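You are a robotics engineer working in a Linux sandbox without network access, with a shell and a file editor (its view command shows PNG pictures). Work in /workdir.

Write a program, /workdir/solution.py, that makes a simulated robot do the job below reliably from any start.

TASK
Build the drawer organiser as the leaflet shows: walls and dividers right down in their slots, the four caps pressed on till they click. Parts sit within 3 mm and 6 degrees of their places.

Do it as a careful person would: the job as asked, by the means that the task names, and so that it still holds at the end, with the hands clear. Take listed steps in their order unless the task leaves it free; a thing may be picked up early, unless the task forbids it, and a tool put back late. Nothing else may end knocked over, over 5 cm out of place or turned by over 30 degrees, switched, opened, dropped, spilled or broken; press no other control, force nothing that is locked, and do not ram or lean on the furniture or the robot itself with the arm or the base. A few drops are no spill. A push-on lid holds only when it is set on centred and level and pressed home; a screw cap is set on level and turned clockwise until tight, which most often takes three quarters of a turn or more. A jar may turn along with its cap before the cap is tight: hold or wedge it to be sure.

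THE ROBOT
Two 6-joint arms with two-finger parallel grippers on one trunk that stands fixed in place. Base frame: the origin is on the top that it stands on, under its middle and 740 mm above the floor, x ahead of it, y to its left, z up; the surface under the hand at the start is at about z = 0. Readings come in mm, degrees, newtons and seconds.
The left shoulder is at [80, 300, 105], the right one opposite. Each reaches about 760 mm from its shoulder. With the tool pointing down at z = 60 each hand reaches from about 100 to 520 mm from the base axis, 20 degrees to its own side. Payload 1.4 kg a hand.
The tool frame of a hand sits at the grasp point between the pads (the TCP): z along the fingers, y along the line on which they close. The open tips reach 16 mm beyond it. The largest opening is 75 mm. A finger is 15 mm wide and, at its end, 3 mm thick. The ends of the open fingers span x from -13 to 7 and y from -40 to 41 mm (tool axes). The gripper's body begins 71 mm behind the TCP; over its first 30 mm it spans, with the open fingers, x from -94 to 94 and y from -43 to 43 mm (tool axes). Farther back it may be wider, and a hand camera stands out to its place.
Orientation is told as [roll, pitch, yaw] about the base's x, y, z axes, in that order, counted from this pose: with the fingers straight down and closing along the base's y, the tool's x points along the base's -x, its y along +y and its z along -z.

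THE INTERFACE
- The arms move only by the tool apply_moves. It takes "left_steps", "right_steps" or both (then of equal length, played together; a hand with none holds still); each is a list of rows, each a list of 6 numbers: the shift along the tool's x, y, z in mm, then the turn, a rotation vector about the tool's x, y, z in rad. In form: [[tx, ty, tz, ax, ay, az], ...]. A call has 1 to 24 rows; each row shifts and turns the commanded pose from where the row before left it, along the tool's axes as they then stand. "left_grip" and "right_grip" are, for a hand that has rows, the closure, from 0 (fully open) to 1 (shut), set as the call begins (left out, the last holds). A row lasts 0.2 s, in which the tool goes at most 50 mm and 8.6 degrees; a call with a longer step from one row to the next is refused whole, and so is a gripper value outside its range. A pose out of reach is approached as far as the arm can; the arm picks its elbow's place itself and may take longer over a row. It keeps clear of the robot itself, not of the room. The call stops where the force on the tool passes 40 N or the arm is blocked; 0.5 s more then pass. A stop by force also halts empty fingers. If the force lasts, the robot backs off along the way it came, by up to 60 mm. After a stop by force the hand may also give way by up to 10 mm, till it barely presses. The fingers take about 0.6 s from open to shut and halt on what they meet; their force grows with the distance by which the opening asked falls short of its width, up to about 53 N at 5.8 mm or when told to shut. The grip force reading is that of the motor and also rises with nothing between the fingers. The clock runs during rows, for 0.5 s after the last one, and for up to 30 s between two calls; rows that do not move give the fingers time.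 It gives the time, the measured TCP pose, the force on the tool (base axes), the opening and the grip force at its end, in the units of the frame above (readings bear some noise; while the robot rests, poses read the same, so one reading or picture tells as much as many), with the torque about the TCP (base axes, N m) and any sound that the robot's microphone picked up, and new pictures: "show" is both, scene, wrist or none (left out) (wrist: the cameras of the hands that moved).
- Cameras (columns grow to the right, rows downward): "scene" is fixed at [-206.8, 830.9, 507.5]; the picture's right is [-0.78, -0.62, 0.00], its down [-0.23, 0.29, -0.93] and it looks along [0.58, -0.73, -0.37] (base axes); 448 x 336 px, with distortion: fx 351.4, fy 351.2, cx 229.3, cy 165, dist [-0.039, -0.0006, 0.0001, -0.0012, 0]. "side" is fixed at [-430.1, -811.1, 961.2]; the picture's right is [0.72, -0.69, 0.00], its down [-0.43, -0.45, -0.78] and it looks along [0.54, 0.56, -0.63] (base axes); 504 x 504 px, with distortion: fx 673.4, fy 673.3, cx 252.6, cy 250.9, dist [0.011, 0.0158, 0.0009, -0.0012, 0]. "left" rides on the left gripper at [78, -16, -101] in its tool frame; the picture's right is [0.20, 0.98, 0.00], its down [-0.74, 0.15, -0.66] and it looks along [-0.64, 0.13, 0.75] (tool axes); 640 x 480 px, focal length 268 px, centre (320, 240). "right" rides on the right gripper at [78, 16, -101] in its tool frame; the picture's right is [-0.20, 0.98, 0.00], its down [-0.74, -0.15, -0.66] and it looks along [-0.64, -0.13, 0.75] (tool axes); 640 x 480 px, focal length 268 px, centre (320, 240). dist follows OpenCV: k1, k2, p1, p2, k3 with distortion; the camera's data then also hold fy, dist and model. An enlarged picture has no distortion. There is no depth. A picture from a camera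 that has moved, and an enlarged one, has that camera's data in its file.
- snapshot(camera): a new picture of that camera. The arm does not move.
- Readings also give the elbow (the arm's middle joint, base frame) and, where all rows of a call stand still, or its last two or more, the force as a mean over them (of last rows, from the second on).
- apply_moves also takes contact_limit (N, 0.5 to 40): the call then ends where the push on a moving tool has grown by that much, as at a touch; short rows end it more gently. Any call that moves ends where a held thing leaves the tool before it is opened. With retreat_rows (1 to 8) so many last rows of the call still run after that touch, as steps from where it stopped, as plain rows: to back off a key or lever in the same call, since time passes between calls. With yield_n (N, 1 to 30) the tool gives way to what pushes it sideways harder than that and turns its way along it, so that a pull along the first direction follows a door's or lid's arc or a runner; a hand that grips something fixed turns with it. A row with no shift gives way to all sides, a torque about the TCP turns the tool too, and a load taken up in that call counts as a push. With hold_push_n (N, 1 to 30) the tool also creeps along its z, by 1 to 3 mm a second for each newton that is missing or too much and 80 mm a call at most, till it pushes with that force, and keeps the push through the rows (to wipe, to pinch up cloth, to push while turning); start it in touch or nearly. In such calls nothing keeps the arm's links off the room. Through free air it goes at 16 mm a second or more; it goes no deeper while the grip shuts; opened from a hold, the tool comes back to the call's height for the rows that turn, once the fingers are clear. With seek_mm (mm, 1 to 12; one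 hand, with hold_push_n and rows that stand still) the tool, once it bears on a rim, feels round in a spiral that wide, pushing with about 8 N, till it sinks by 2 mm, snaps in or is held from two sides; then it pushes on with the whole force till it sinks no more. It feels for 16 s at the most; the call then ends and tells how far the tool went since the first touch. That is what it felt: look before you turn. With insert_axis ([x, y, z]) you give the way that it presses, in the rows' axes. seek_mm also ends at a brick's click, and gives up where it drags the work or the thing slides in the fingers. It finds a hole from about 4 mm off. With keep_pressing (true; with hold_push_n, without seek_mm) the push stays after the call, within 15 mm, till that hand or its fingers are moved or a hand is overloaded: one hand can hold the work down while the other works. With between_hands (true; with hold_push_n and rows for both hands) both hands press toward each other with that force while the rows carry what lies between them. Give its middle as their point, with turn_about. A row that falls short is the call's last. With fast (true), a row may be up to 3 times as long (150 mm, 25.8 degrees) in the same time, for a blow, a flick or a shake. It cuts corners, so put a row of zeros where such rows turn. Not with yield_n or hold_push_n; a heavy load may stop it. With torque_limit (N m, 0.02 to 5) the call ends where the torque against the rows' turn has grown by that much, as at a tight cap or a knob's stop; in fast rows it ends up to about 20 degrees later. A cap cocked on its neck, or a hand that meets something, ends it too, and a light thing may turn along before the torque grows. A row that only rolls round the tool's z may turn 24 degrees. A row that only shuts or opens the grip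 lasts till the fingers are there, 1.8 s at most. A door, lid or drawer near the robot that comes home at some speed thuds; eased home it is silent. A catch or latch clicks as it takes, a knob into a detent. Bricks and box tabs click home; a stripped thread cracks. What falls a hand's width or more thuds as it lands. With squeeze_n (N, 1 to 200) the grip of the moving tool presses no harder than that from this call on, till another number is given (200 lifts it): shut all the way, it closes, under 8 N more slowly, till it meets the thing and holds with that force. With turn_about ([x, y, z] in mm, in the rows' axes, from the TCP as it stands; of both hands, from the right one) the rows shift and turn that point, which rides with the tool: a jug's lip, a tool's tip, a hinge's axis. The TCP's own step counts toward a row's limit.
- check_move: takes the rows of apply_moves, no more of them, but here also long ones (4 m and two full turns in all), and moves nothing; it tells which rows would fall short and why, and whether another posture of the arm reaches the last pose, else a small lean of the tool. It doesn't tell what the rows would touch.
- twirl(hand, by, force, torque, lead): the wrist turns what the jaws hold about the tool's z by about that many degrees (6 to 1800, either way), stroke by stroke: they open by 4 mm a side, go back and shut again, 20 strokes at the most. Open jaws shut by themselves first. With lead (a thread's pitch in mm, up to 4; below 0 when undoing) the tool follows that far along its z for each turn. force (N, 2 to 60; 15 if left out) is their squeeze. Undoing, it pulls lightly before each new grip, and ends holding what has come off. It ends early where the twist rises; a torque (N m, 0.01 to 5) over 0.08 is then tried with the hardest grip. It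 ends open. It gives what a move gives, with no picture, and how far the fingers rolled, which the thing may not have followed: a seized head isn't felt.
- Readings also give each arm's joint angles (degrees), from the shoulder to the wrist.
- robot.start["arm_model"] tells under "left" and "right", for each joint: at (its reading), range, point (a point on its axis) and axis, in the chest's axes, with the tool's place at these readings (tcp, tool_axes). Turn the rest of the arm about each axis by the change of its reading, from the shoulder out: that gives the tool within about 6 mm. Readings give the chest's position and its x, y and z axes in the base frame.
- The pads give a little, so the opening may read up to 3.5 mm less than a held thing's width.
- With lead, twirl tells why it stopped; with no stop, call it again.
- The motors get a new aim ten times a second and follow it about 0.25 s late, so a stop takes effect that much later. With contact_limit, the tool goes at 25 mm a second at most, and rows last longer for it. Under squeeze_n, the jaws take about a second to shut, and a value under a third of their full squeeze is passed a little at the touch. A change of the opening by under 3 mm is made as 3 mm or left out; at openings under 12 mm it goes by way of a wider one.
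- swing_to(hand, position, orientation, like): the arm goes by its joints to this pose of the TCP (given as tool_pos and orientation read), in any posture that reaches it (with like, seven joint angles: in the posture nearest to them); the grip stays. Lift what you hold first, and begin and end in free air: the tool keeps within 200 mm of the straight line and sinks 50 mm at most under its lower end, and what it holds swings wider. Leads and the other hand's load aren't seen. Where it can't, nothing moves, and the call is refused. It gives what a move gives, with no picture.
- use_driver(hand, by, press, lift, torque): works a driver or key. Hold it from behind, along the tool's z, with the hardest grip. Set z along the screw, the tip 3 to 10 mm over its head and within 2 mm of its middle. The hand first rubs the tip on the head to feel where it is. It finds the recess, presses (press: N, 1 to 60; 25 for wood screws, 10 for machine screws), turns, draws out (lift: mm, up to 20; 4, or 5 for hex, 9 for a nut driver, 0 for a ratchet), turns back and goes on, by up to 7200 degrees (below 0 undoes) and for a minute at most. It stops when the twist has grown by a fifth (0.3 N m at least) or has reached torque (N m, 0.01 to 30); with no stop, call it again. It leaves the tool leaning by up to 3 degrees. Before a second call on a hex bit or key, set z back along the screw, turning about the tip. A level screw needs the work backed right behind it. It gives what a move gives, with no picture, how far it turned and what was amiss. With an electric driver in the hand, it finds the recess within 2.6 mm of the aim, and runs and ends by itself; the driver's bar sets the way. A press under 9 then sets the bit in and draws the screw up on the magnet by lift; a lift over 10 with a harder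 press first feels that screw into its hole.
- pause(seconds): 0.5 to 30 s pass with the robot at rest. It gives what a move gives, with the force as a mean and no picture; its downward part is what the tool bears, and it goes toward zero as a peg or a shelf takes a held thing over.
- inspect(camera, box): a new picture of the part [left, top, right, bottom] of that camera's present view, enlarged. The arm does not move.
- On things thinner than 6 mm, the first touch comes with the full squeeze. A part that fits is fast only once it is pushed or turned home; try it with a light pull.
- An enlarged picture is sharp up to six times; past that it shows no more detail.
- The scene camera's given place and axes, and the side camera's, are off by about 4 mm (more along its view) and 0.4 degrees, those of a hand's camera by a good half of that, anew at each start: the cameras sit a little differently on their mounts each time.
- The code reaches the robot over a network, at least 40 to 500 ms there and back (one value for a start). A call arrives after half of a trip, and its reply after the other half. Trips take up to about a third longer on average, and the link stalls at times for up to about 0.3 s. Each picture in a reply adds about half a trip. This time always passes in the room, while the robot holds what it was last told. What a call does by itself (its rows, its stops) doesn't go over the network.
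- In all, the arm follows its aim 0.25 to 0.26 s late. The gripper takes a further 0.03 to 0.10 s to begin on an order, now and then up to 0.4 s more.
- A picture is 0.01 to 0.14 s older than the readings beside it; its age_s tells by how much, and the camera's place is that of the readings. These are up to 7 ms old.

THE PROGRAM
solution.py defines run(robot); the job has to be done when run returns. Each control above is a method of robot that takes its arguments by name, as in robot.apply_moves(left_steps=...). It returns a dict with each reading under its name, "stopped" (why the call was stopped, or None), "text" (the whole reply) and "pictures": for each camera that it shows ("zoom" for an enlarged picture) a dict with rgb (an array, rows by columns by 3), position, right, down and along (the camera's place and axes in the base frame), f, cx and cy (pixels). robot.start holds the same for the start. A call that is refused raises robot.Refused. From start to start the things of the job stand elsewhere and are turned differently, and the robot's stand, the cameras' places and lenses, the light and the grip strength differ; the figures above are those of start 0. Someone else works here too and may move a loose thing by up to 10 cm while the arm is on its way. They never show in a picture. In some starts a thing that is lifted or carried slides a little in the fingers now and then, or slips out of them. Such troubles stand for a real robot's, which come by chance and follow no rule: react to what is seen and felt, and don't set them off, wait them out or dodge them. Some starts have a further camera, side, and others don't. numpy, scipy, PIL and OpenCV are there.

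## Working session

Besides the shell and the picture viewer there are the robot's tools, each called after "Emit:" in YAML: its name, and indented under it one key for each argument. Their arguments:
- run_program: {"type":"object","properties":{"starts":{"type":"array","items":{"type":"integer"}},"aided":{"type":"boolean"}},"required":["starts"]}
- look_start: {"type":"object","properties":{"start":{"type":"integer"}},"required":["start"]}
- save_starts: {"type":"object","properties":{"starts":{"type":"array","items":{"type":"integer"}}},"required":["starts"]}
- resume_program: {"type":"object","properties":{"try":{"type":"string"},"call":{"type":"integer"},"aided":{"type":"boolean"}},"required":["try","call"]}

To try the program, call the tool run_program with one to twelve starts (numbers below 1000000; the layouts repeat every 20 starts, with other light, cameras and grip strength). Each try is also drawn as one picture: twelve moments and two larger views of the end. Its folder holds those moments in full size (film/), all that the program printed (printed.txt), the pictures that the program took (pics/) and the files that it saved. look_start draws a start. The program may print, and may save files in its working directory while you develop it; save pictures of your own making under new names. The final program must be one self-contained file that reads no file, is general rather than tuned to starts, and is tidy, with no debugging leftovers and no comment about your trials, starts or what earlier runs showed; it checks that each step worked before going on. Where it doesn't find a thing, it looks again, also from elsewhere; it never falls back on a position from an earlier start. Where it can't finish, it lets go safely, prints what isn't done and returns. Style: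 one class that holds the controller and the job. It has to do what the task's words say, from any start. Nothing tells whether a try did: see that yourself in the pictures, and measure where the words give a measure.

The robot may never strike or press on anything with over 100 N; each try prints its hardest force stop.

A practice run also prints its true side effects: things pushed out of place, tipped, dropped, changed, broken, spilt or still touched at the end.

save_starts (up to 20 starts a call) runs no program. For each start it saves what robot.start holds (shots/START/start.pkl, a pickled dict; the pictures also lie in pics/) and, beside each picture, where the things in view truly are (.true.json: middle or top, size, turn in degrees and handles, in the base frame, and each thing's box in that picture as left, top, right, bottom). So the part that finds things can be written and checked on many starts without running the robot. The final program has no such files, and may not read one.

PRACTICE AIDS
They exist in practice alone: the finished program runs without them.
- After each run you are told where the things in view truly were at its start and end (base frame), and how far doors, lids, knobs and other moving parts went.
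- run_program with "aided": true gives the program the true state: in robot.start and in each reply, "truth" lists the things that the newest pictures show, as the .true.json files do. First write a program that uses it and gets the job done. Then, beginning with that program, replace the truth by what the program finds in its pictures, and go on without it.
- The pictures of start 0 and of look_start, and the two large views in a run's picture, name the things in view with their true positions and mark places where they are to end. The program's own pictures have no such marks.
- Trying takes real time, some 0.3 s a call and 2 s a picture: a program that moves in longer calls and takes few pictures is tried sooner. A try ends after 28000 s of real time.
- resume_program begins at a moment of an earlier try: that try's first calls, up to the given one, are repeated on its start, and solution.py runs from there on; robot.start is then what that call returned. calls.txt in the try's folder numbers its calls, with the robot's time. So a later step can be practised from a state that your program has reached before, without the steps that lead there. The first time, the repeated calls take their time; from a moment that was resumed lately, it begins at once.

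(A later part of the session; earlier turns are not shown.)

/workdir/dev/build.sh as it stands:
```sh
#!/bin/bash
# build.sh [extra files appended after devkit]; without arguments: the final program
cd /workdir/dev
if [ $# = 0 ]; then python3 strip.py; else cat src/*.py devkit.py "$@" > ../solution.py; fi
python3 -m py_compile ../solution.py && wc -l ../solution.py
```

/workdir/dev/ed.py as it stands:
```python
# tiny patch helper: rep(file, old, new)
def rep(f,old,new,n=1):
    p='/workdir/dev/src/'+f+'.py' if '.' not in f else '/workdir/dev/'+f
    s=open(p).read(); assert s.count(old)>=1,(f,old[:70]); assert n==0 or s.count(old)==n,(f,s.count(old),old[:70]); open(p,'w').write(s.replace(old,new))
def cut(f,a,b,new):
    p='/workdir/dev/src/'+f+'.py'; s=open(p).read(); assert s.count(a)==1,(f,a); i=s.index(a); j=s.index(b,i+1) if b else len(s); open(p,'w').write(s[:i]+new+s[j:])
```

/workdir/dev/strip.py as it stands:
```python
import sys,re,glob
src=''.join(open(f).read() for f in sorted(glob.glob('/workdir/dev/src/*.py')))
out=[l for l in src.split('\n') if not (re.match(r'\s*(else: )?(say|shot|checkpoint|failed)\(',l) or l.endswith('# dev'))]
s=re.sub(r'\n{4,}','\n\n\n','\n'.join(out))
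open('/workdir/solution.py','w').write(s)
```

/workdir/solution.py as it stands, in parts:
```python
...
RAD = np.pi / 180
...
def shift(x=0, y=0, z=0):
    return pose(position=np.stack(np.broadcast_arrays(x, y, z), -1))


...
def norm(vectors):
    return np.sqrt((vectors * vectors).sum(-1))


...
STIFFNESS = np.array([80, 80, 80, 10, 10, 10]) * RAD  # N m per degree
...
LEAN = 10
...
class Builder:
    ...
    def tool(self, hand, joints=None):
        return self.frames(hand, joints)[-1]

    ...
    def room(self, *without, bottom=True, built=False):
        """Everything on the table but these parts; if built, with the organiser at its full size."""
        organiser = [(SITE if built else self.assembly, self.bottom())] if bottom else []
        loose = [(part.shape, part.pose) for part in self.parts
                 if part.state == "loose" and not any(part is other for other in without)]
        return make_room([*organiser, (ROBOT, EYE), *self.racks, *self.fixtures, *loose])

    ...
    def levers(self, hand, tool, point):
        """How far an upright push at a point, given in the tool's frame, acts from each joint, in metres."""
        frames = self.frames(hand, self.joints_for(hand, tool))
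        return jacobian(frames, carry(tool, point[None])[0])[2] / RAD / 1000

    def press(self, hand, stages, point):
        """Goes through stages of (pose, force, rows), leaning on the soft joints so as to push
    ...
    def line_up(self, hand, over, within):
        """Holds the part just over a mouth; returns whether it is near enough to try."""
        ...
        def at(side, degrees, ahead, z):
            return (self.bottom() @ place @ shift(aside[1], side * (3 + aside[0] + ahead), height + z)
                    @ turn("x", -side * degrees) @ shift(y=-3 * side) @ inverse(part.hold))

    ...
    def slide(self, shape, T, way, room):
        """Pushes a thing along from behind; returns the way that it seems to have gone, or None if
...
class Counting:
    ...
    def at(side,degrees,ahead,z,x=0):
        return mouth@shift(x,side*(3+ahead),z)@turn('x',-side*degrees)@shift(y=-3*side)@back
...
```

```bash
cd /workdir/dev && cat src/j_job.py
```

```text
    # -----------------------------------------------------------------------------------------
    # Gripping and letting go

    def holding(self, hand):
        """Whether the hand still has its part; one that it has lost is marked so."""
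        arm, part = self.arms[hand], self.arms[hand].part
        if part and abs(arm.opening + .9 - widths(part.kind, inverse(part.hold))) > 2.5:
            say("LOST", part.kind, float(arm.opening), middle_of(part.shape, self.whereabouts(part)))
            part.pose, part.state, part.sought = self.whereabouts(part), "lost", False
            arm.part, self.shaken = None, True
            self.line(hand, shift(z=STAND_OFF) @ self.tool(hand), pace=7)
        return arm.part is not None

    def free_opening(self, hand, tools, width, most, room):
        """The opening, up to most over this width, that leaves the fingers space on both sides."""
        return width + max(range(11, most + 1, 3), key=lambda spare: spare / 100 + min(
            spare / 2, clearance(room, tools, hand_spheres(hand, width + spare), False).min()))

    def grip(self, hand, part, grasp):
        """Closes the hand on a loose part, or on one in the other hand; returns whether it has it."""
        arm, width, loose = self.arms[hand], widths(part.kind, grasp), part.state == "loose"
        expected = self.whereabouts(part)
        goal = expected @ grasp
        way = way_out(goal) if loose else -goal[:3, 2]
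        back = pose(position=np.outer((0, 10, 22, STAND_OFF), way)) @ goal
        opening = self.free_opening(hand, back, width, 20 if loose else 11, self.room(part))
        if not self.travel(hand, self.joints_for(hand, back[-1]), opening):
            return False
        if not loose and not self.holding(OTHER[hand]):
            return False
        if not self.sight(hand, part) and not part.failures:
            part.sure = False
            return False
        if apart(part.shape, part.pose, expected) > 7:
            return False
        goal, tip = part.pose @ grasp, np.array([[0, 0, 12]])
        if self.line(hand, shift(*way * 16) @ goal, pace=10):
            self.settle(hand, shift(*way * 16) @ goal, tip, 2, 3)
            if self.line(hand, goal, pace=6):
                self.settle(hand, goal, tip, 1, .8)
                say("grip miss", self.miss(hand, goal, tip))
                self.send(hand, still=6, opening=0)
        say("width", float(arm.opening))
        hold = inverse(self.tool(hand)) @ part.pose
        if abs(arm.opening + .9 - width) > 1:
            self.let_go(hand, part, hold)
            part.sure = False
            return False
        arm.part, part.state, part.hold, part.checked = part, "held", squared(hold, part.shape), False
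        return True

    def retreat(self, hand, part, hold, ways):
        """Tool poses along the first of these ways that the arm can follow freely, up to where
        the fingers can shut clear of the part."""
        tool, room, options = self.tool(hand), self.room(part), []
        own = make_room([(part.shape, tool @ hold)])
        ajar = hand_spheres(hand, widths(part.kind, inverse(hold)) + 11)
        for way in ways:
            steps = pose(position=np.outer(np.arange(0, 100, 6), way)) @ tool
            steps = steps[:7 + clearance(own, steps[6:], hand_spheres(hand, 0), False, 10).argmax()]
            ease = min(3, self.leeway(hand, steps).min() - 2, clearance(room, steps[2:], ajar).min(),
                       clearance(own, steps[2:], ajar).min())
            options.append((ease - len(options) / 10, steps))
        ranked = [steps for _, steps in sorted(options, key=lambda option: -option[0])]
        return next((steps for steps in ranked[:3] if self.allowed(hand, self.joints_for(hand, steps))),
                    ranked[0])

    def let_go(self, hand, part, hold):
        """Takes the strain off the joints, opens and draws back until the part is left behind.
        Unless the other hand has it, the fingers then shut to feel that it hasn't come along."""
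        arm, passed = self.arms[hand], self.arms[OTHER[hand]].part is part
        self.send_joints(hand, [arm.joints])
        arm.part, tool = None, self.tool(hand)
        fan = tool @ turn("y", (0, 25, -25, 50, -50, 70, -70)) @ inverse(tool)
        steps = self.retreat(hand, part, hold, [-tool[:3, 2]] if passed else fan[:, :3, :3] @ way_out(tool))
        opening = self.free_opening(hand, steps, widths(part.kind, inverse(hold)),
                                    11 if passed else 32, self.room(part))
        self.send(hand, still=3, opening=opening)
        for further in (0, 2, 4):
            self.line(hand, shift(*further * (steps[1] - steps[0])[:3, 3]) @ steps[-1], pace=7, still=1)
            if passed or self.send(hand, still=4, opening=0) and arm.opening < 3:
                return
            say("CAME ALONG", float(arm.opening))
            self.shaken = True
            self.send(hand, still=4, opening=opening)

    def pick_up(self, hand, part, grasp):
        if not self.grip(hand, part, grasp):
            return False
        points, rise = carry(part.pose, part.shape.points), STAND_OFF
        if self.over_bottom(points.mean(0)) and part.kind != "post":
            rise = max(rise, CLUTTER - points[:, 2].min())
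        self.line(hand, shift(z=rise) @ self.tool(hand), pace=7, still=1)
        return True

    def bring(self, hand, T, spare=0):
        """Carries the held part to this pose, or up to spare higher; returns whether it got there."""
        goal = T @ inverse(self.arms[hand].part.hold)
        goal = shift(z=spare * (self.leeway(hand, shift(z=spare) @ goal) > 3)) @ goal
        arrived = self.travel(hand, self.joints_for(hand, goal))
        return self.holding(hand) and arrived

    def set_down(self, hand, T):
        """Stands the held part free, to be gripped anew."""
        part = self.arms[hand].part
        if not (self.bring(hand, shift(z=20) @ T, 10) and self.check_hold(hand, self.witness(hand))):
            return False
        goal, feet = T @ inverse(part.hold), carry(part.hold, FEET[part.kind])
        if clearance(self.room(), goal[None], hand_spheres(hand, 36))[0] < 0:
            return False
        if not self.line(hand, shift(z=4) @ goal, pace=6):
            return False
        self.settle(hand, shift(z=3) @ goal, np.vstack([feet, feet + 60 * part.hold[:3, 2]]), 1.5, 1.5)
        self.press(hand, [(shift(z=-3) @ goal, 0, 5)], feet.mean(0))
        if not self.holding(hand):
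            return False
        part.pose = shift(*self.miss(hand, goal, feet).mean(0) * [1, 1, 0]) @ T
        part.state, part.sure = "loose", True
        self.let_go(hand, part, part.hold)
        return True

    def lay_down(self, hand):
        """Lays the held part on a free spot of the table, however it then comes to rest."""
        part, draw, spheres = self.arms[hand].part, self.random.uniform, self.bulk(hand, 50)
        tools = (shift(draw(200, 500, 6000), draw(-400, 400, 6000)) @ turn("z", draw(-180, 180, 6000))
                 @ turn("y", draw(-60, 40, 6000)) @ turn("x", draw(-60, 60, 6000)) @ DOWN)
        tools = shift(z=1 - clearance(make_room([]), tools, spheres, enough=200)) @ tools
        tools = tools[np.minimum(self.leeway(hand, tools), self.leeway(hand, shift(z=40) @ tools)) > 6]
        cost = (middle_of(part.shape, tools @ part.hold)[:, 2]
                - clearance(self.room(built=True), tools, spheres, False, 60))
        for goal in tools[np.argsort(cost)[:8]]:
            if self.holding(hand) and self.travel(hand, self.joints_for(hand, shift(z=40) @ goal)):
                self.line(hand, goal, pace=6)
                break
        if self.holding(hand):
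            part.pose, part.state, part.sure, part.failures = self.whereabouts(part), "loose", False, 1
            self.let_go(hand, part, part.hold)

    def hand_over(self, giver, T, grasp):
        part, taker = self.arms[giver].part, OTHER[giver]
        before = part.hold
        if not self.bring(giver, T):
            return False
        if not self.check_hold(giver, False):
            self.check_hold(giver, self.witness(giver))
        if not self.holding(giver) or apart(part.shape, part.hold, before) > 3:
            return False
        if not self.grip(taker, part, grasp):
            return False
        self.let_go(giver, part, before)
        self.rest(giver)
        return True

    def take_aim(self, hand, careful):
        """Sees where the bottom and the held part are; returns whether both are sure."""
        if not careful and self.follow_bottom(hand) and self.check_hold(hand, False):
            return True
        witnessed = self.witness(hand)
        seen = witnessed and self.follow_bottom(OTHER[hand])
        seen = self.follow_bottom(hand, seen) or seen
        return bool(seen) and self.holding(hand) and self.check_hold(hand, witnessed)

    def put(self, hand, place):
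        """Puts the held part into its place and lets go; returns whether it went in."""
        part, snaps = self.arms[hand].part, self.snaps
        above = place @ shift(z=MOUTHS[part.kind][0] + 12)
        for attempt in range(3):
            expected = self.bottom() @ above @ inverse(part.hold)
            if not self.bring(hand, self.bottom() @ above, 4 if part.kind in SMALL else 12):
                return False
            if not self.take_aim(hand, attempt or part.failures or part.kind in SMALL):
                return False
            if apart(part.shape, self.bottom() @ above, expected @ part.hold) > 10:
                return False
            seated = self.insert(hand, place, attempt + 3 * part.failures)
            self.shaken |= not seated
            if not seated:
                self.send_joints(hand, [self.arms[hand].joints])
            if self.holding(hand) and (seated or self.lodged(hand, place)):
                self.let_go(hand, part, part.hold)
                self.note_placed(part, place)
                part.clicked = self.snaps > snaps
                return True
            if self.holding(hand):
                rise = MOUTHS[part.kind][0] + 12 - self.feet(hand, place)[:, 2].min()
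                self.line(hand, shift(z=rise) @ self.tool(hand), pace=4)
            if not self.holding(hand):
                return False
        return False

    def note_placed(self, part, place):
        """Adds a part to the assembly or, with no place, takes it out."""
        part.state, part.place = "loose" if place is None else "placed", place
        self.assembly = joined([(SHAPES["bottom"], EYE)] + [(other.shape, other.place) for other in self.parts
                                                            if other.state == "placed"])
        self.unsettle(.5, .2)

    # -----------------------------------------------------------------------------------------
    # Working with shut fingertips

    def hover_over(self, top, way=np.zeros(3), room=None):
        """Takes a hand's shut fingertips over the point top, so that they can come down there and go
        on by way through the room. Returns the hand, its pose at top and the lowest point, or None."""
        draw = self.random.uniform
        turns = (turn("z", draw(-180, 180, 4000)) @ turn("y", draw(-60, 35, 4000))
                 @ turn("x", draw(-30, 30, 4000)) @ DOWN)
        tips = np.array([(x, y, 16) for x in (-6, 4.5) for y in (-2.5, 2.5)])
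        shares = np.exp(-carry(turns, tips - tips.mean(0))[..., 2] / .6)
        shares /= shares.sum(1, keepdims=True)
        points = shares @ tips
        vague = (shares * norm(tips - points[:, None])).sum(1)
        tools, choices = shift(*top) @ turns @ pose(position=-points), []
        for hand in SIDE:
            keep = np.all([self.leeway(hand, shift(*step) @ tools) > 6
                           for step in (way, way * 0, (0, 0, 18))], 0)
            for share in np.linspace(0, 1, 1 + int(norm(way) / 10)):
                onward = shift(*share * way + [0, 0, 5]) @ tools[keep]
                keep[keep] = clearance(room if share else self.room(), onward, hand_spheres(hand, 0)) > 2
            for index in np.flatnonzero(keep)[:250]:
                give = 30 * np.abs(self.levers(hand, tools[index], points[index]) / STIFFNESS)
                choices.append((give.max() + .3 * norm(give) + .5 * vague[index], hand, index))
        for _, hand, index in sorted(choices)[:3]:
            if self.travel(hand, self.joints_for(hand, shift(z=16) @ tools[index]), 0):
                say("tip", hand, float(_), float(vague[index]))
                return hand, tools[index], points[index]
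        return None

    def push_home(self, part, spot, forces):
        """Presses on a spot of a placed part, harder and harder until it clicks."""
        before, snaps = self.bottom(), self.snaps
        part.pushes += 1
        reach = self.hover_over(carry(before @ part.place, spot[None])[0])
        if reach is None:
            return
        hand, goal, point = reach
        self.follow_bottom(hand)
        goal = self.bottom() @ inverse(before) @ goal
        if self.line(hand, shift(z=4) @ goal, pace=5):
            self.settle(hand, shift(z=4) @ goal, point[None], 1, 2)
            self.press(hand, [(goal, 3, 3)], point)
            for force in forces:
                if self.snaps > snaps or not self.press(hand, [(goal, force, 4 if force < 30 else 1)], point):
                    break
                say("push", hand, force, self.miss(hand, goal, point[None]), np.array(self.reply[hand + "_force"]))
            self.press(hand, [(goal, 0, 4)], point)
        self.line(hand, shift(z=25) @ goal, pace=6)
        part.clicked |= self.snaps > snaps

    def press_cap(self, cap):
        self.push_home(cap, np.r_[2 * DITHER[cap.pushes], 10], (18, 27, 36, 44))

    def free_ways(self, shape, T, room, longest):
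        """Random ways along which a thing can slide without meeting anything."""
        draw, spheres = self.random.uniform, dots(shape)
        ways = (turn("z", draw(0, 360, 900)) @ shift(15 * (longest / 15) ** draw(0, 1, 900)))[:, :3, 3]
        least = min(clearance(room, shift(z=3) @ T[None], spheres, False)[0] - 1, 2)
        for share in np.linspace(1, 0, int(longest / 12), endpoint=False):
            poses = pose(position=share * ways + [0, 0, 3]) @ T
            ways = ways[clearance(room, poses, spheres, False, 3) > least]
        return ways[:70]

    def slide(self, shape, T, way, room):
        """Pushes a thing along from behind; returns the way that it seems to have gone, or None if
        no hand could get at it."""
        middle, ahead = middle_of(shape, T), way / norm(way)
        middle[2] = min(middle[2], carry(T, shape.points)[:, 2].min() + 8)
        behind = middle - np.outer(np.arange(220), ahead)
        gaps = gaps_at(make_room([(shape, T)]), behind)
        touch, start = (behind[np.flatnonzero(gaps < gap).max(initial=0)] for gap in (3, 13))
        reach = self.hover_over(start - [0, 0, 3], touch - start + way, room)
< truncated lines 272-279 >
...s / 7:
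                asked += min(18, length - gone)
                if not self.line(hand, shift(*asked * ahead) @ goal, pace=4):
                    break
                gone = self.miss(hand, goal, point)[0] @ ahead
        say("NUDGE", shape.radius, way, float(length), float(asked), float(gone))
        self.line(hand, shift(*-6 * ahead + [0, 0, STAND_OFF]) @ self.tool(hand), pace=6)
        return ahead * max(norm(way) - length + gone, 0)

    def grip_costs(self, part, poses, room):
        """What each grasp costs each hand with the part in each of these poses."""
        grasps = GRASPS[part.kind]
        return grasps.cost + np.array([self.effort(hand, part.kind, poses, grasps.poses, room, STAND_OFF)
                                       for hand in SIDE])

    def nudge(self, part):
        """Pushes a part that no hand can use as it lies towards a spot where one can grip it."""
        room = self.room(part)
        ways = self.free_ways(part.shape, part.pose, room, 280)
        poses = pose(position=ways) @ part.pose
        cost = self.grip_costs(part, poses, self.room(part, built=True)).min((0, 2), initial=25)
        for way in ways[np.argsort(cost + norm(ways) / 40 + norm(poses[:, :3, 3] - [330, 0, 0]) / 25)[:25]]:
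            gone = self.slide(part.shape, part.pose, way * min(1, 90 / norm(way)), room)
            if gone is not None:
                part.pose = shift(*gone) @ part.pose
                return

    def draw_bottom(self):
        """Slides the bottom nearer if a wall's place is at the end of the arms' reach."""
        def worst(way):
            (kind, place), moved = far[0], inverse(self.bottom()) @ shift(*way) @ self.bottom()
            return min(self.hardship(kind, moved @ place, False), 12)

        far = sorted(self.open_places(WALLS), key=lambda item: -(self.bottom() @ item[1])[0, 3])[:1]
        now = worst(np.zeros(3)) if far else 0
        if now < 3:
            return
        carried = [part for part in self.parts if part.state == "loose"
                   and self.over_bottom(middle_of(part.shape, part.pose))]
        room = self.room(*carried, bottom=False)
        ways = self.free_ways(self.assembly, self.bottom(), room, 46)
        cost = np.array([worst(way) + way[0] / 200 + norm(way) / 80 for way in ways])
        for index in np.argsort(cost)[:8]:
            gone = self.slide(self.assembly, self.bottom(), ways[index], room) if cost[index] < now else None
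            if gone is not None:
                self.state[-3:-1] += gone[:2]
                self.unsettle(8, 4)
                for part in carried:
                    part.pose, part.sure = shift(*gone) @ part.pose, False
                self.view_assembly()
                return

    # -----------------------------------------------------------------------------------------
    # The job

    def open_places(self, kinds):
        return [(kind, place) for kind in kinds for place in PLACES[kind] if not any(
            norm(part.place[:3, 3] - place[:3, 3]) < 1 for part in self.all_of(kind, "placed"))]

    def next_step(self):
        return next((kinds for kinds in STEPS if self.open_places(kinds)), None)

    def hardship(self, kind, place, bottom=True):
        """What it costs the better hand to put a part into this place."""
        grasps, room = GRASPS[kind], self.room(*self.parts, bottom=bottom)
        return min((grasps.cost + self.seat_effort(hand, kind, place, grasps.poses, room)).min()
                   for hand in SIDE)

    def choose_direction(self):
        """Turns the bottom's frame half round if the notched panels are easier to bring that way."""
        costs = []
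        for _ in range(2):
            self.state[-1] += 180
            costs.append(sum(min(self.plan(self.all_of(kind, "loose")[0], place).cost, 50)
                             for kind in ("long wall", "long divider") for place in PLACES[kind]))
        say("direction", np.array(costs))
        self.state[-1] += 180 * (costs[0] < costs[1])

    def in_the_way(self):
        """The loose parts that lie where the organiser is to stand, or too near to be gripped later."""
        site, parts = make_room([(SITE, self.bottom())]), []
        for part in self.parts:
            if part.state == "loose" and part.failures < 5 and not self.in_rack(part):
                gap = clearance(site, part.pose[None], dots(part.shape), False)[0]
                if gap < 4 or (gap < 35 and part.kind == "cap" and np.isinf(
                        self.grip_costs(part, part.pose[None], self.room(part, built=True))).all()):
                    parts.append(part)
        return parts

    def move_aside(self, part):
        """Takes a part that isn't needed yet to a free spot."""
        costs = self.grip_costs(part, part.pose[None], self.room(part))[:, 0]
        costs += self.random.uniform(0, 2, costs.shape) * part.failures
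        side, grasp = np.unravel_index(costs.argmin(), costs.shape)
        hand, failures = list(SIDE)[side], part.failures
        say("ASIDE", self.robot.n, part.kind, part.pose[:3, 3], float(costs.min()))
        if np.isinf(costs.min()):
            self.nudge(part)
        elif self.pick_up(hand, part, GRASPS[part.kind].poses[grasp]):
            self.lay_down(hand)
        part.sure, part.failures = False, failures + 1

    def make_sure(self, part):
        """Examines a loose part. One that doesn't show, or is still doubtful after failed moves,
        counts as lost."""
        fit = self.examine(part, part.pose)
        found = fit and (fit.sure or part.sought or part.failures < 2)
        part.state, part.pose = ("loose", fit.pose) if found else ("lost", part.pose)
        part.sure, part.sought = True, False

    def search(self, kind):
        """Looks for the lost parts of this kind all over the table, and closely where one last was."""
        below = middle_of(SHAPES[kind], self.all_of(kind, "lost")[0].pose) * [1, 1, 0] + [0, 0, 30]
        self.find_lost(kind, self.look_round(5) + self.look_at(below, 130, count=4))

    def look_again(self, kind):
        """Brings what is known of the parts of this kind up to date."""
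        for part in self.all_of(kind, "loose"):
            spare = any(other.sure for other in self.all_of(kind, "loose"))
            if not part.sure and (part.failures or not spare):
                self.make_sure(part)
        lost = self.all_of(kind, "lost")
        if lost and not (all(part.sought for part in lost) and self.all_of(kind, "loose")):
            self.search(kind)
        # A part that slipped from the fingers may have fallen into its place.
        for part, (_, place) in product(self.all_of(kind, "loose"), self.open_places([kind])):
            gaps = apart(part.shape, self.bottom() @ place @ ALIKE[kind], part.pose)
            if gaps.min() < 4:
                self.note_placed(part, place @ ALIKE[kind][gaps.argmin()])

    def choose(self, kinds, parts):
        """The plan for the hardest open place that one of these parts can be brought to, or None."""
        places = sorted(self.open_places(kinds), key=lambda item: -self.hardship(*item))
        places.sort(key=lambda item: not (parts[0].state == "held" and item[1] is self.aim))
        best = Record(cost=np.inf)
        for care, (kind, place) in product((1, .3), places):
            for part in parts:
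                if part.kind == kind and best.cost > 4.5:
                    plan = self.plan(part, place, care)
                    if plan.cost < best.cost:
                        best, best.part, self.aim = plan, part, place
            if best.cost < np.inf:
                return best
        return None

    def advance(self, kinds):
        """Makes one move towards filling a place of these kinds."""
        holder = [hand for hand in SIDE if self.holding(hand)]
        for kind in () if holder else kinds:
            self.look_again(kind)
        strays = [] if holder else self.in_the_way()
        if strays and not strays[-1].sure:
            return self.make_sure(strays[-1])
        if len(strays) > 1 or strays and strays[0].kind not in kinds:
            return self.move_aside(strays[-1])
        loose = strays or [part for kind in kinds for part in self.all_of(kind, "loose")]
        parts = [self.arms[hand].part for hand in holder] or [part for part in loose if part.sure]
        if not parts:
            return
        plan = self.choose(kinds, parts)
        if holder and (plan is None or parts[0].failures > 3):
            say("LAY DOWN", self.robot.n)
            return self.lay_down(holder[0])
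        if plan is None:
            part = min(loose, key=lambda part: (part.sure, part.failures))
            if part.sure and part.failures and self.in_rack(part):
                self.draw_bottom()
            elif part.sure and part.failures:
                self.nudge(part)
            part.sure, part.failures = False, part.failures + 1
            return
        part = plan.part
        say("PLAN", self.robot.n, part.kind, part.state, part.pose[:3, 3].round(), "->", self.aim[:2, 3], plan.hand, plan.move, float(plan.cost), clock())
        if not holder:
            done = self.pick_up(plan.hand, part, plan.grasp)
        elif plan.move == "put":
            done = self.put(plan.hand, plan.goal)
        elif plan.move == "set down":
            done = self.set_down(plan.hand, plan.goal)
        else:
            done = self.hand_over(plan.hand, plan.goal, plan.next_grasp)
        part.failures = 0 if done else part.failures + 1
        failed(self, done)
        if part.state == "placed" and part.kind == "cap" and not part.clicked:
            self.press_cap(part)

    def view_assembly(self, part=None):
        """Two views of the whole assembly, or of one part of it."""
        views = []
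        for hand in [*SIDE] * 2:
            middle, distance = self.bottom()[:3, 3] + [0, 0, 60], 280
            if part:
                middle, distance = middle_of(part.shape, self.whereabouts(part)), 150 + part.shape.radius
            if len(views) < 2 and self.go_to_see(hand, middle, views, 1, distance):
                view = self.follow_bottom(hand, bool(views))
                if view and part:
                    view = self.view(hand, middle + (part.shape.radius + 15) * COMPASS)
                if view:
                    view.seen_from = inverse(self.bottom()) @ view.pose
                    views.append(view)
        for view in views:
            view.pose = self.bottom() @ view.seen_from
        return views

    def mend_seat(self, part, fit, views):
        """Presses down a part that stands too high, or slides a post over its hole. One that stays so,
        or is gone, counts as loose again. Returns whether anything had to be done."""
        if fit.quality < .4 or fit.height > 2:
            fit = self.check_seat(part, self.view_assembly(part) or views, .12)
        gone, high = fit.quality < .25 and fit.count > 20, fit.height > 2.2
        back = -fit.misses[0] * [1, 1, 0]
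        if gone or high and part.pushes > 4:
            say("UNSEATED", part.kind)
            self.note_placed(part, None)
            part.pose, part.sure, part.failures, part.pushes, part.clicked = fit.pose, False, 1, 0, False
        elif high and part.kind == "post" and norm(back) > 1.5 and part.pushes % 3 != 1:
            say("BESIDE", part.kind, back)
            part.pushes += 1
            self.slide(part.shape, shift(z=8) @ fit.pose, back * (1 + 3 / norm(back)), self.room(bottom=False))
        elif high:
            say("HIGH", part.kind)
            foot, top = FEET[part.kind][fit.misses[:, 2].argmax()], part.shape.solids[0, 1, 2]
            self.push_home(part, np.array([.7 * foot[0], 0, top + fit.height]), (8, 15))
        return gone or high

    def mend_cap(self, cap):
        """Examines a cap that hasn't clicked. If it stands in its hole it is pressed again; if not, it
        counts as loose. Returns whether anything had to be done."""
        place, cap.pose = cap.place, self.whereabouts(cap)
        standing = shift(z=2) @ cap.pose @ ALIKE["cap"]
        self.note_placed(cap, None)
        self.make_sure(cap)
        say("MEND CAP", cap.state, cap.pushes, float(apart(cap.shape, standing, cap.pose).min()))
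        if cap.state == "lost" or apart(cap.shape, standing, cap.pose).min() > 5:
            cap.pushes = 0
            return True
        self.note_placed(cap, place)
        if cap.pushes > 4:
            return False
        self.press_cap(cap)
        return True

    def review(self):
        """Checks that every placed part is home and sees to those that aren't; returns whether all
        was well."""
        views = self.view_assembly()
        if not views:
            raise RuntimeError("the bottom was lost from sight")
        fits = [(part, self.check_seat(part, views, .04)) for part in self.parts if part.state == "placed"]
        self.shaken = any([self.mend_cap(part) if part.kind == "cap" and not part.clicked
                           else self.mend_seat(part, fit, views) for part, fit in fits])
        return not self.shaken

    def build(self):
        self.get_bearings()
        self.survey()
        self.draw_bottom()
        self.choose_direction()
        idle = 0
        for _ in range(MOST_MOVES):
            kinds, placed = self.next_step(), sum(part.state == "placed" for part in self.parts)
            if kinds and (not self.shaken or any(self.holding(hand) for hand in SIDE)):
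                checkpoint(self, kinds[0][:4] + kinds[0][-4:])
                self.advance(kinds)
                self.shaken |= self.next_step() != kinds
            elif self.review():
                if not kinds:
                    return
                # A lost part that is needed only later may lie in the way now.
                for kind in PLACES:
                    if kind not in kinds and self.all_of(kind, "lost"):
                        self.search(kind)
            idle = 0 if sum(part.state == "placed" for part in self.parts) > placed else idle + 1
            if idle == PATIENCE:
                break
        raise RuntimeError("no progress after many tries")

    def stand_back(self):
        """Lays down whatever is still held and takes both hands clear."""
        for hand in SIDE:
            if self.holding(hand):
                self.lay_down(hand)
        for hand in SIDE:
            self.rest(hand)

    def run(self):
        for stage in (self.build, self.stand_back):
            try:
                stage()
            except Exception as trouble:
                say("TRACE", __import__("traceback").format_exc())
                print("Stopped:", trouble)
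        undone = [kind for kind, _ in self.open_places(PLACES)]
        undone += ["click of a cap" for cap in self.all_of("cap", "placed") if not cap.clicked]
        print("Not done: " + ", ".join(undone) if undone else "The organiser is built.")


def run(robot):
    Builder(robot).run()
```

```bash
cd /workdir/dev && python3 - <<'EOF'
from ed import rep
rep('i_insert','''        if not self.line_up(hand, at(side, LEAN, -2, 4), .7):
            return False''','''        if not self.line_up(hand, at(side, LEAN, -2.5, 4), .7):
            return False''')
rep('i_insert','''        force = 4 / (1000 * RAD * (self.levers(hand, self.tool(hand), point) ** 2 / STIFFNESS).sum())
        self.press(hand, [(at(side, LEAN, -2, -1), 0, 3), (at(side, LEAN, -2, -1), force, 2),
                          (at(side, LEAN, 3, -1.5), force, 4), (at(side, 0, 2, -2.5), force, 5)], point)''',
'''        force = 2.4 / (1000 * RAD * (self.levers(hand, self.tool(hand), point) ** 2 / STIFFNESS).sum())
        self.press(hand, [(at(side, LEAN, -2.5, -1), 0, 3), (at(side, LEAN, -2.5, -2.5), force, 2),
                          (at(side, LEAN, 3, -3), force, 4), (at(side, 0, 2, -4), force, 5)], point)''')
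rep('i_insert','''[:, 2].max() < height - 1.3:''','''[:, 2].max() < height - 1.8:''')
EOF
./build.sh && python3 lint.py; awk 'length>110' ../solution.py | head; grep -n "say(\|checkpoint(\|failed(self\|# dev\|clock()" ../solution.py | head; cp ../solution.py final_058.py; rm -rf src_058; cp -r src src_058
```

```text
2522 ../solution.py
unused globals {'_', 'make_grasps', 'run'}
unused attrs {None, '__init__'}
unknown self attrs set()
            self.slide(part.shape, shift(z=8) @ fit.pose, back * (1 + 3 / norm(back)), self.room(bottom=False))
```

```bash
cd /workdir/dev && python3 - <<'EOF'
from ed import rep
rep('j_job','''            self.slide(part.shape, shift(z=8) @ fit.pose, back * (1 + 3 / norm(back)), self.room(bottom=False))''',
'''            way = back * (1 + 3 / norm(back))
            self.slide(part.shape, shift(z=8) @ fit.pose, way, self.room(bottom=False))''')
EOF
./build.sh && python3 lint.py; awk 'length>110' ../solution.py | head; cp ../solution.py final_058.py; rm -rf src_058; cp -r src src_058; sed -n 1,60p ../solution.py; grep -n "^class \|^def " ../solution.py | wc -l;  grep -n "^class " ../solution.py; grep -n "open(\|import " ../solution.py
```

```text
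2523 ../solution.py
unused globals {'_', 'run', 'make_grasps'}
unused attrs {None, '__init__'}
unknown self attrs set()
"""Builds the drawer organiser with two soft arms and their hand cameras.

The hand cameras find every part by matching its edges, and views of the bottom calibrate the arms
throughout. Each part is then picked up, regripped if need be, and put in, in the leaflet's order:
posts, walls, long divider, cross dividers, caps. Grips, seats and clicks are checked as it goes.

Lengths are in mm and poses are 4 x 4 matrices; joint angles are in degrees, twists in radians.
The world frame is the base frame with the table top at z = 0.
"""
from itertools import islice, product
from types import SimpleNamespace as Record

import cv2
import numpy as np
from scipy.linalg import block_diag
from scipy.spatial.transform import Rotation

RAD = np.pi / 180
EYE = np.eye(4)


# ---------------------------------------------------------------------------------------------
# Poses (all of these also take stacks)

def pose(rotation=np.eye(3), position=(0, 0, 0)):
    rotation, position = np.asarray(rotation), np.asarray(position)
    out = np.zeros(np.broadcast_shapes(rotation.shape[:-2], position.shape[:-1]) + (4, 4))
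    out[..., :3, :3], out[..., :3, 3], out[..., 3, 3] = rotation, position, 1
    return out


def shift(x=0, y=0, z=0):
    return pose(position=np.stack(np.broadcast_arrays(x, y, z), -1))


def turn(axis, degrees):
    angle = np.radians(degrees)
    i, j = {"x": (1, 2), "y": (2, 0), "z": (0, 1)}[axis]
    out = np.tile(EYE, np.shape(angle) + (1, 1))
    out[..., i, i] = out[..., j, j] = np.cos(angle)
    out[..., j, i], out[..., i, j] = np.sin(angle), -np.sin(angle)
    return out


def inverse(T):
    back = np.swapaxes(T[..., :3, :3], -1, -2)
    return pose(back, -(back @ T[..., :3, 3:])[..., 0])


def carry(T, points):
    return points @ np.swapaxes(T[..., :3, :3], -1, -2) + T[..., None, :3, 3]


def twist(step, centre=np.zeros(3)):
    """The motion that turns by step[3:] about centre and shifts it by step[:3]."""
    step = np.asarray(step, float)
    rotation = Rotation.from_rotvec(step[..., 3:]).as_matrix()
    return pose(rotation, centre + step[..., :3] - (rotation @ centre[..., None])[..., 0])


90
1048:class Builder:
10:from itertools import islice, product
11:from types import SimpleNamespace as Record
13:import cv2
14:import numpy as np
15:from scipy.linalg import block_diag
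16:from scipy.spatial.transform import Rotation
```

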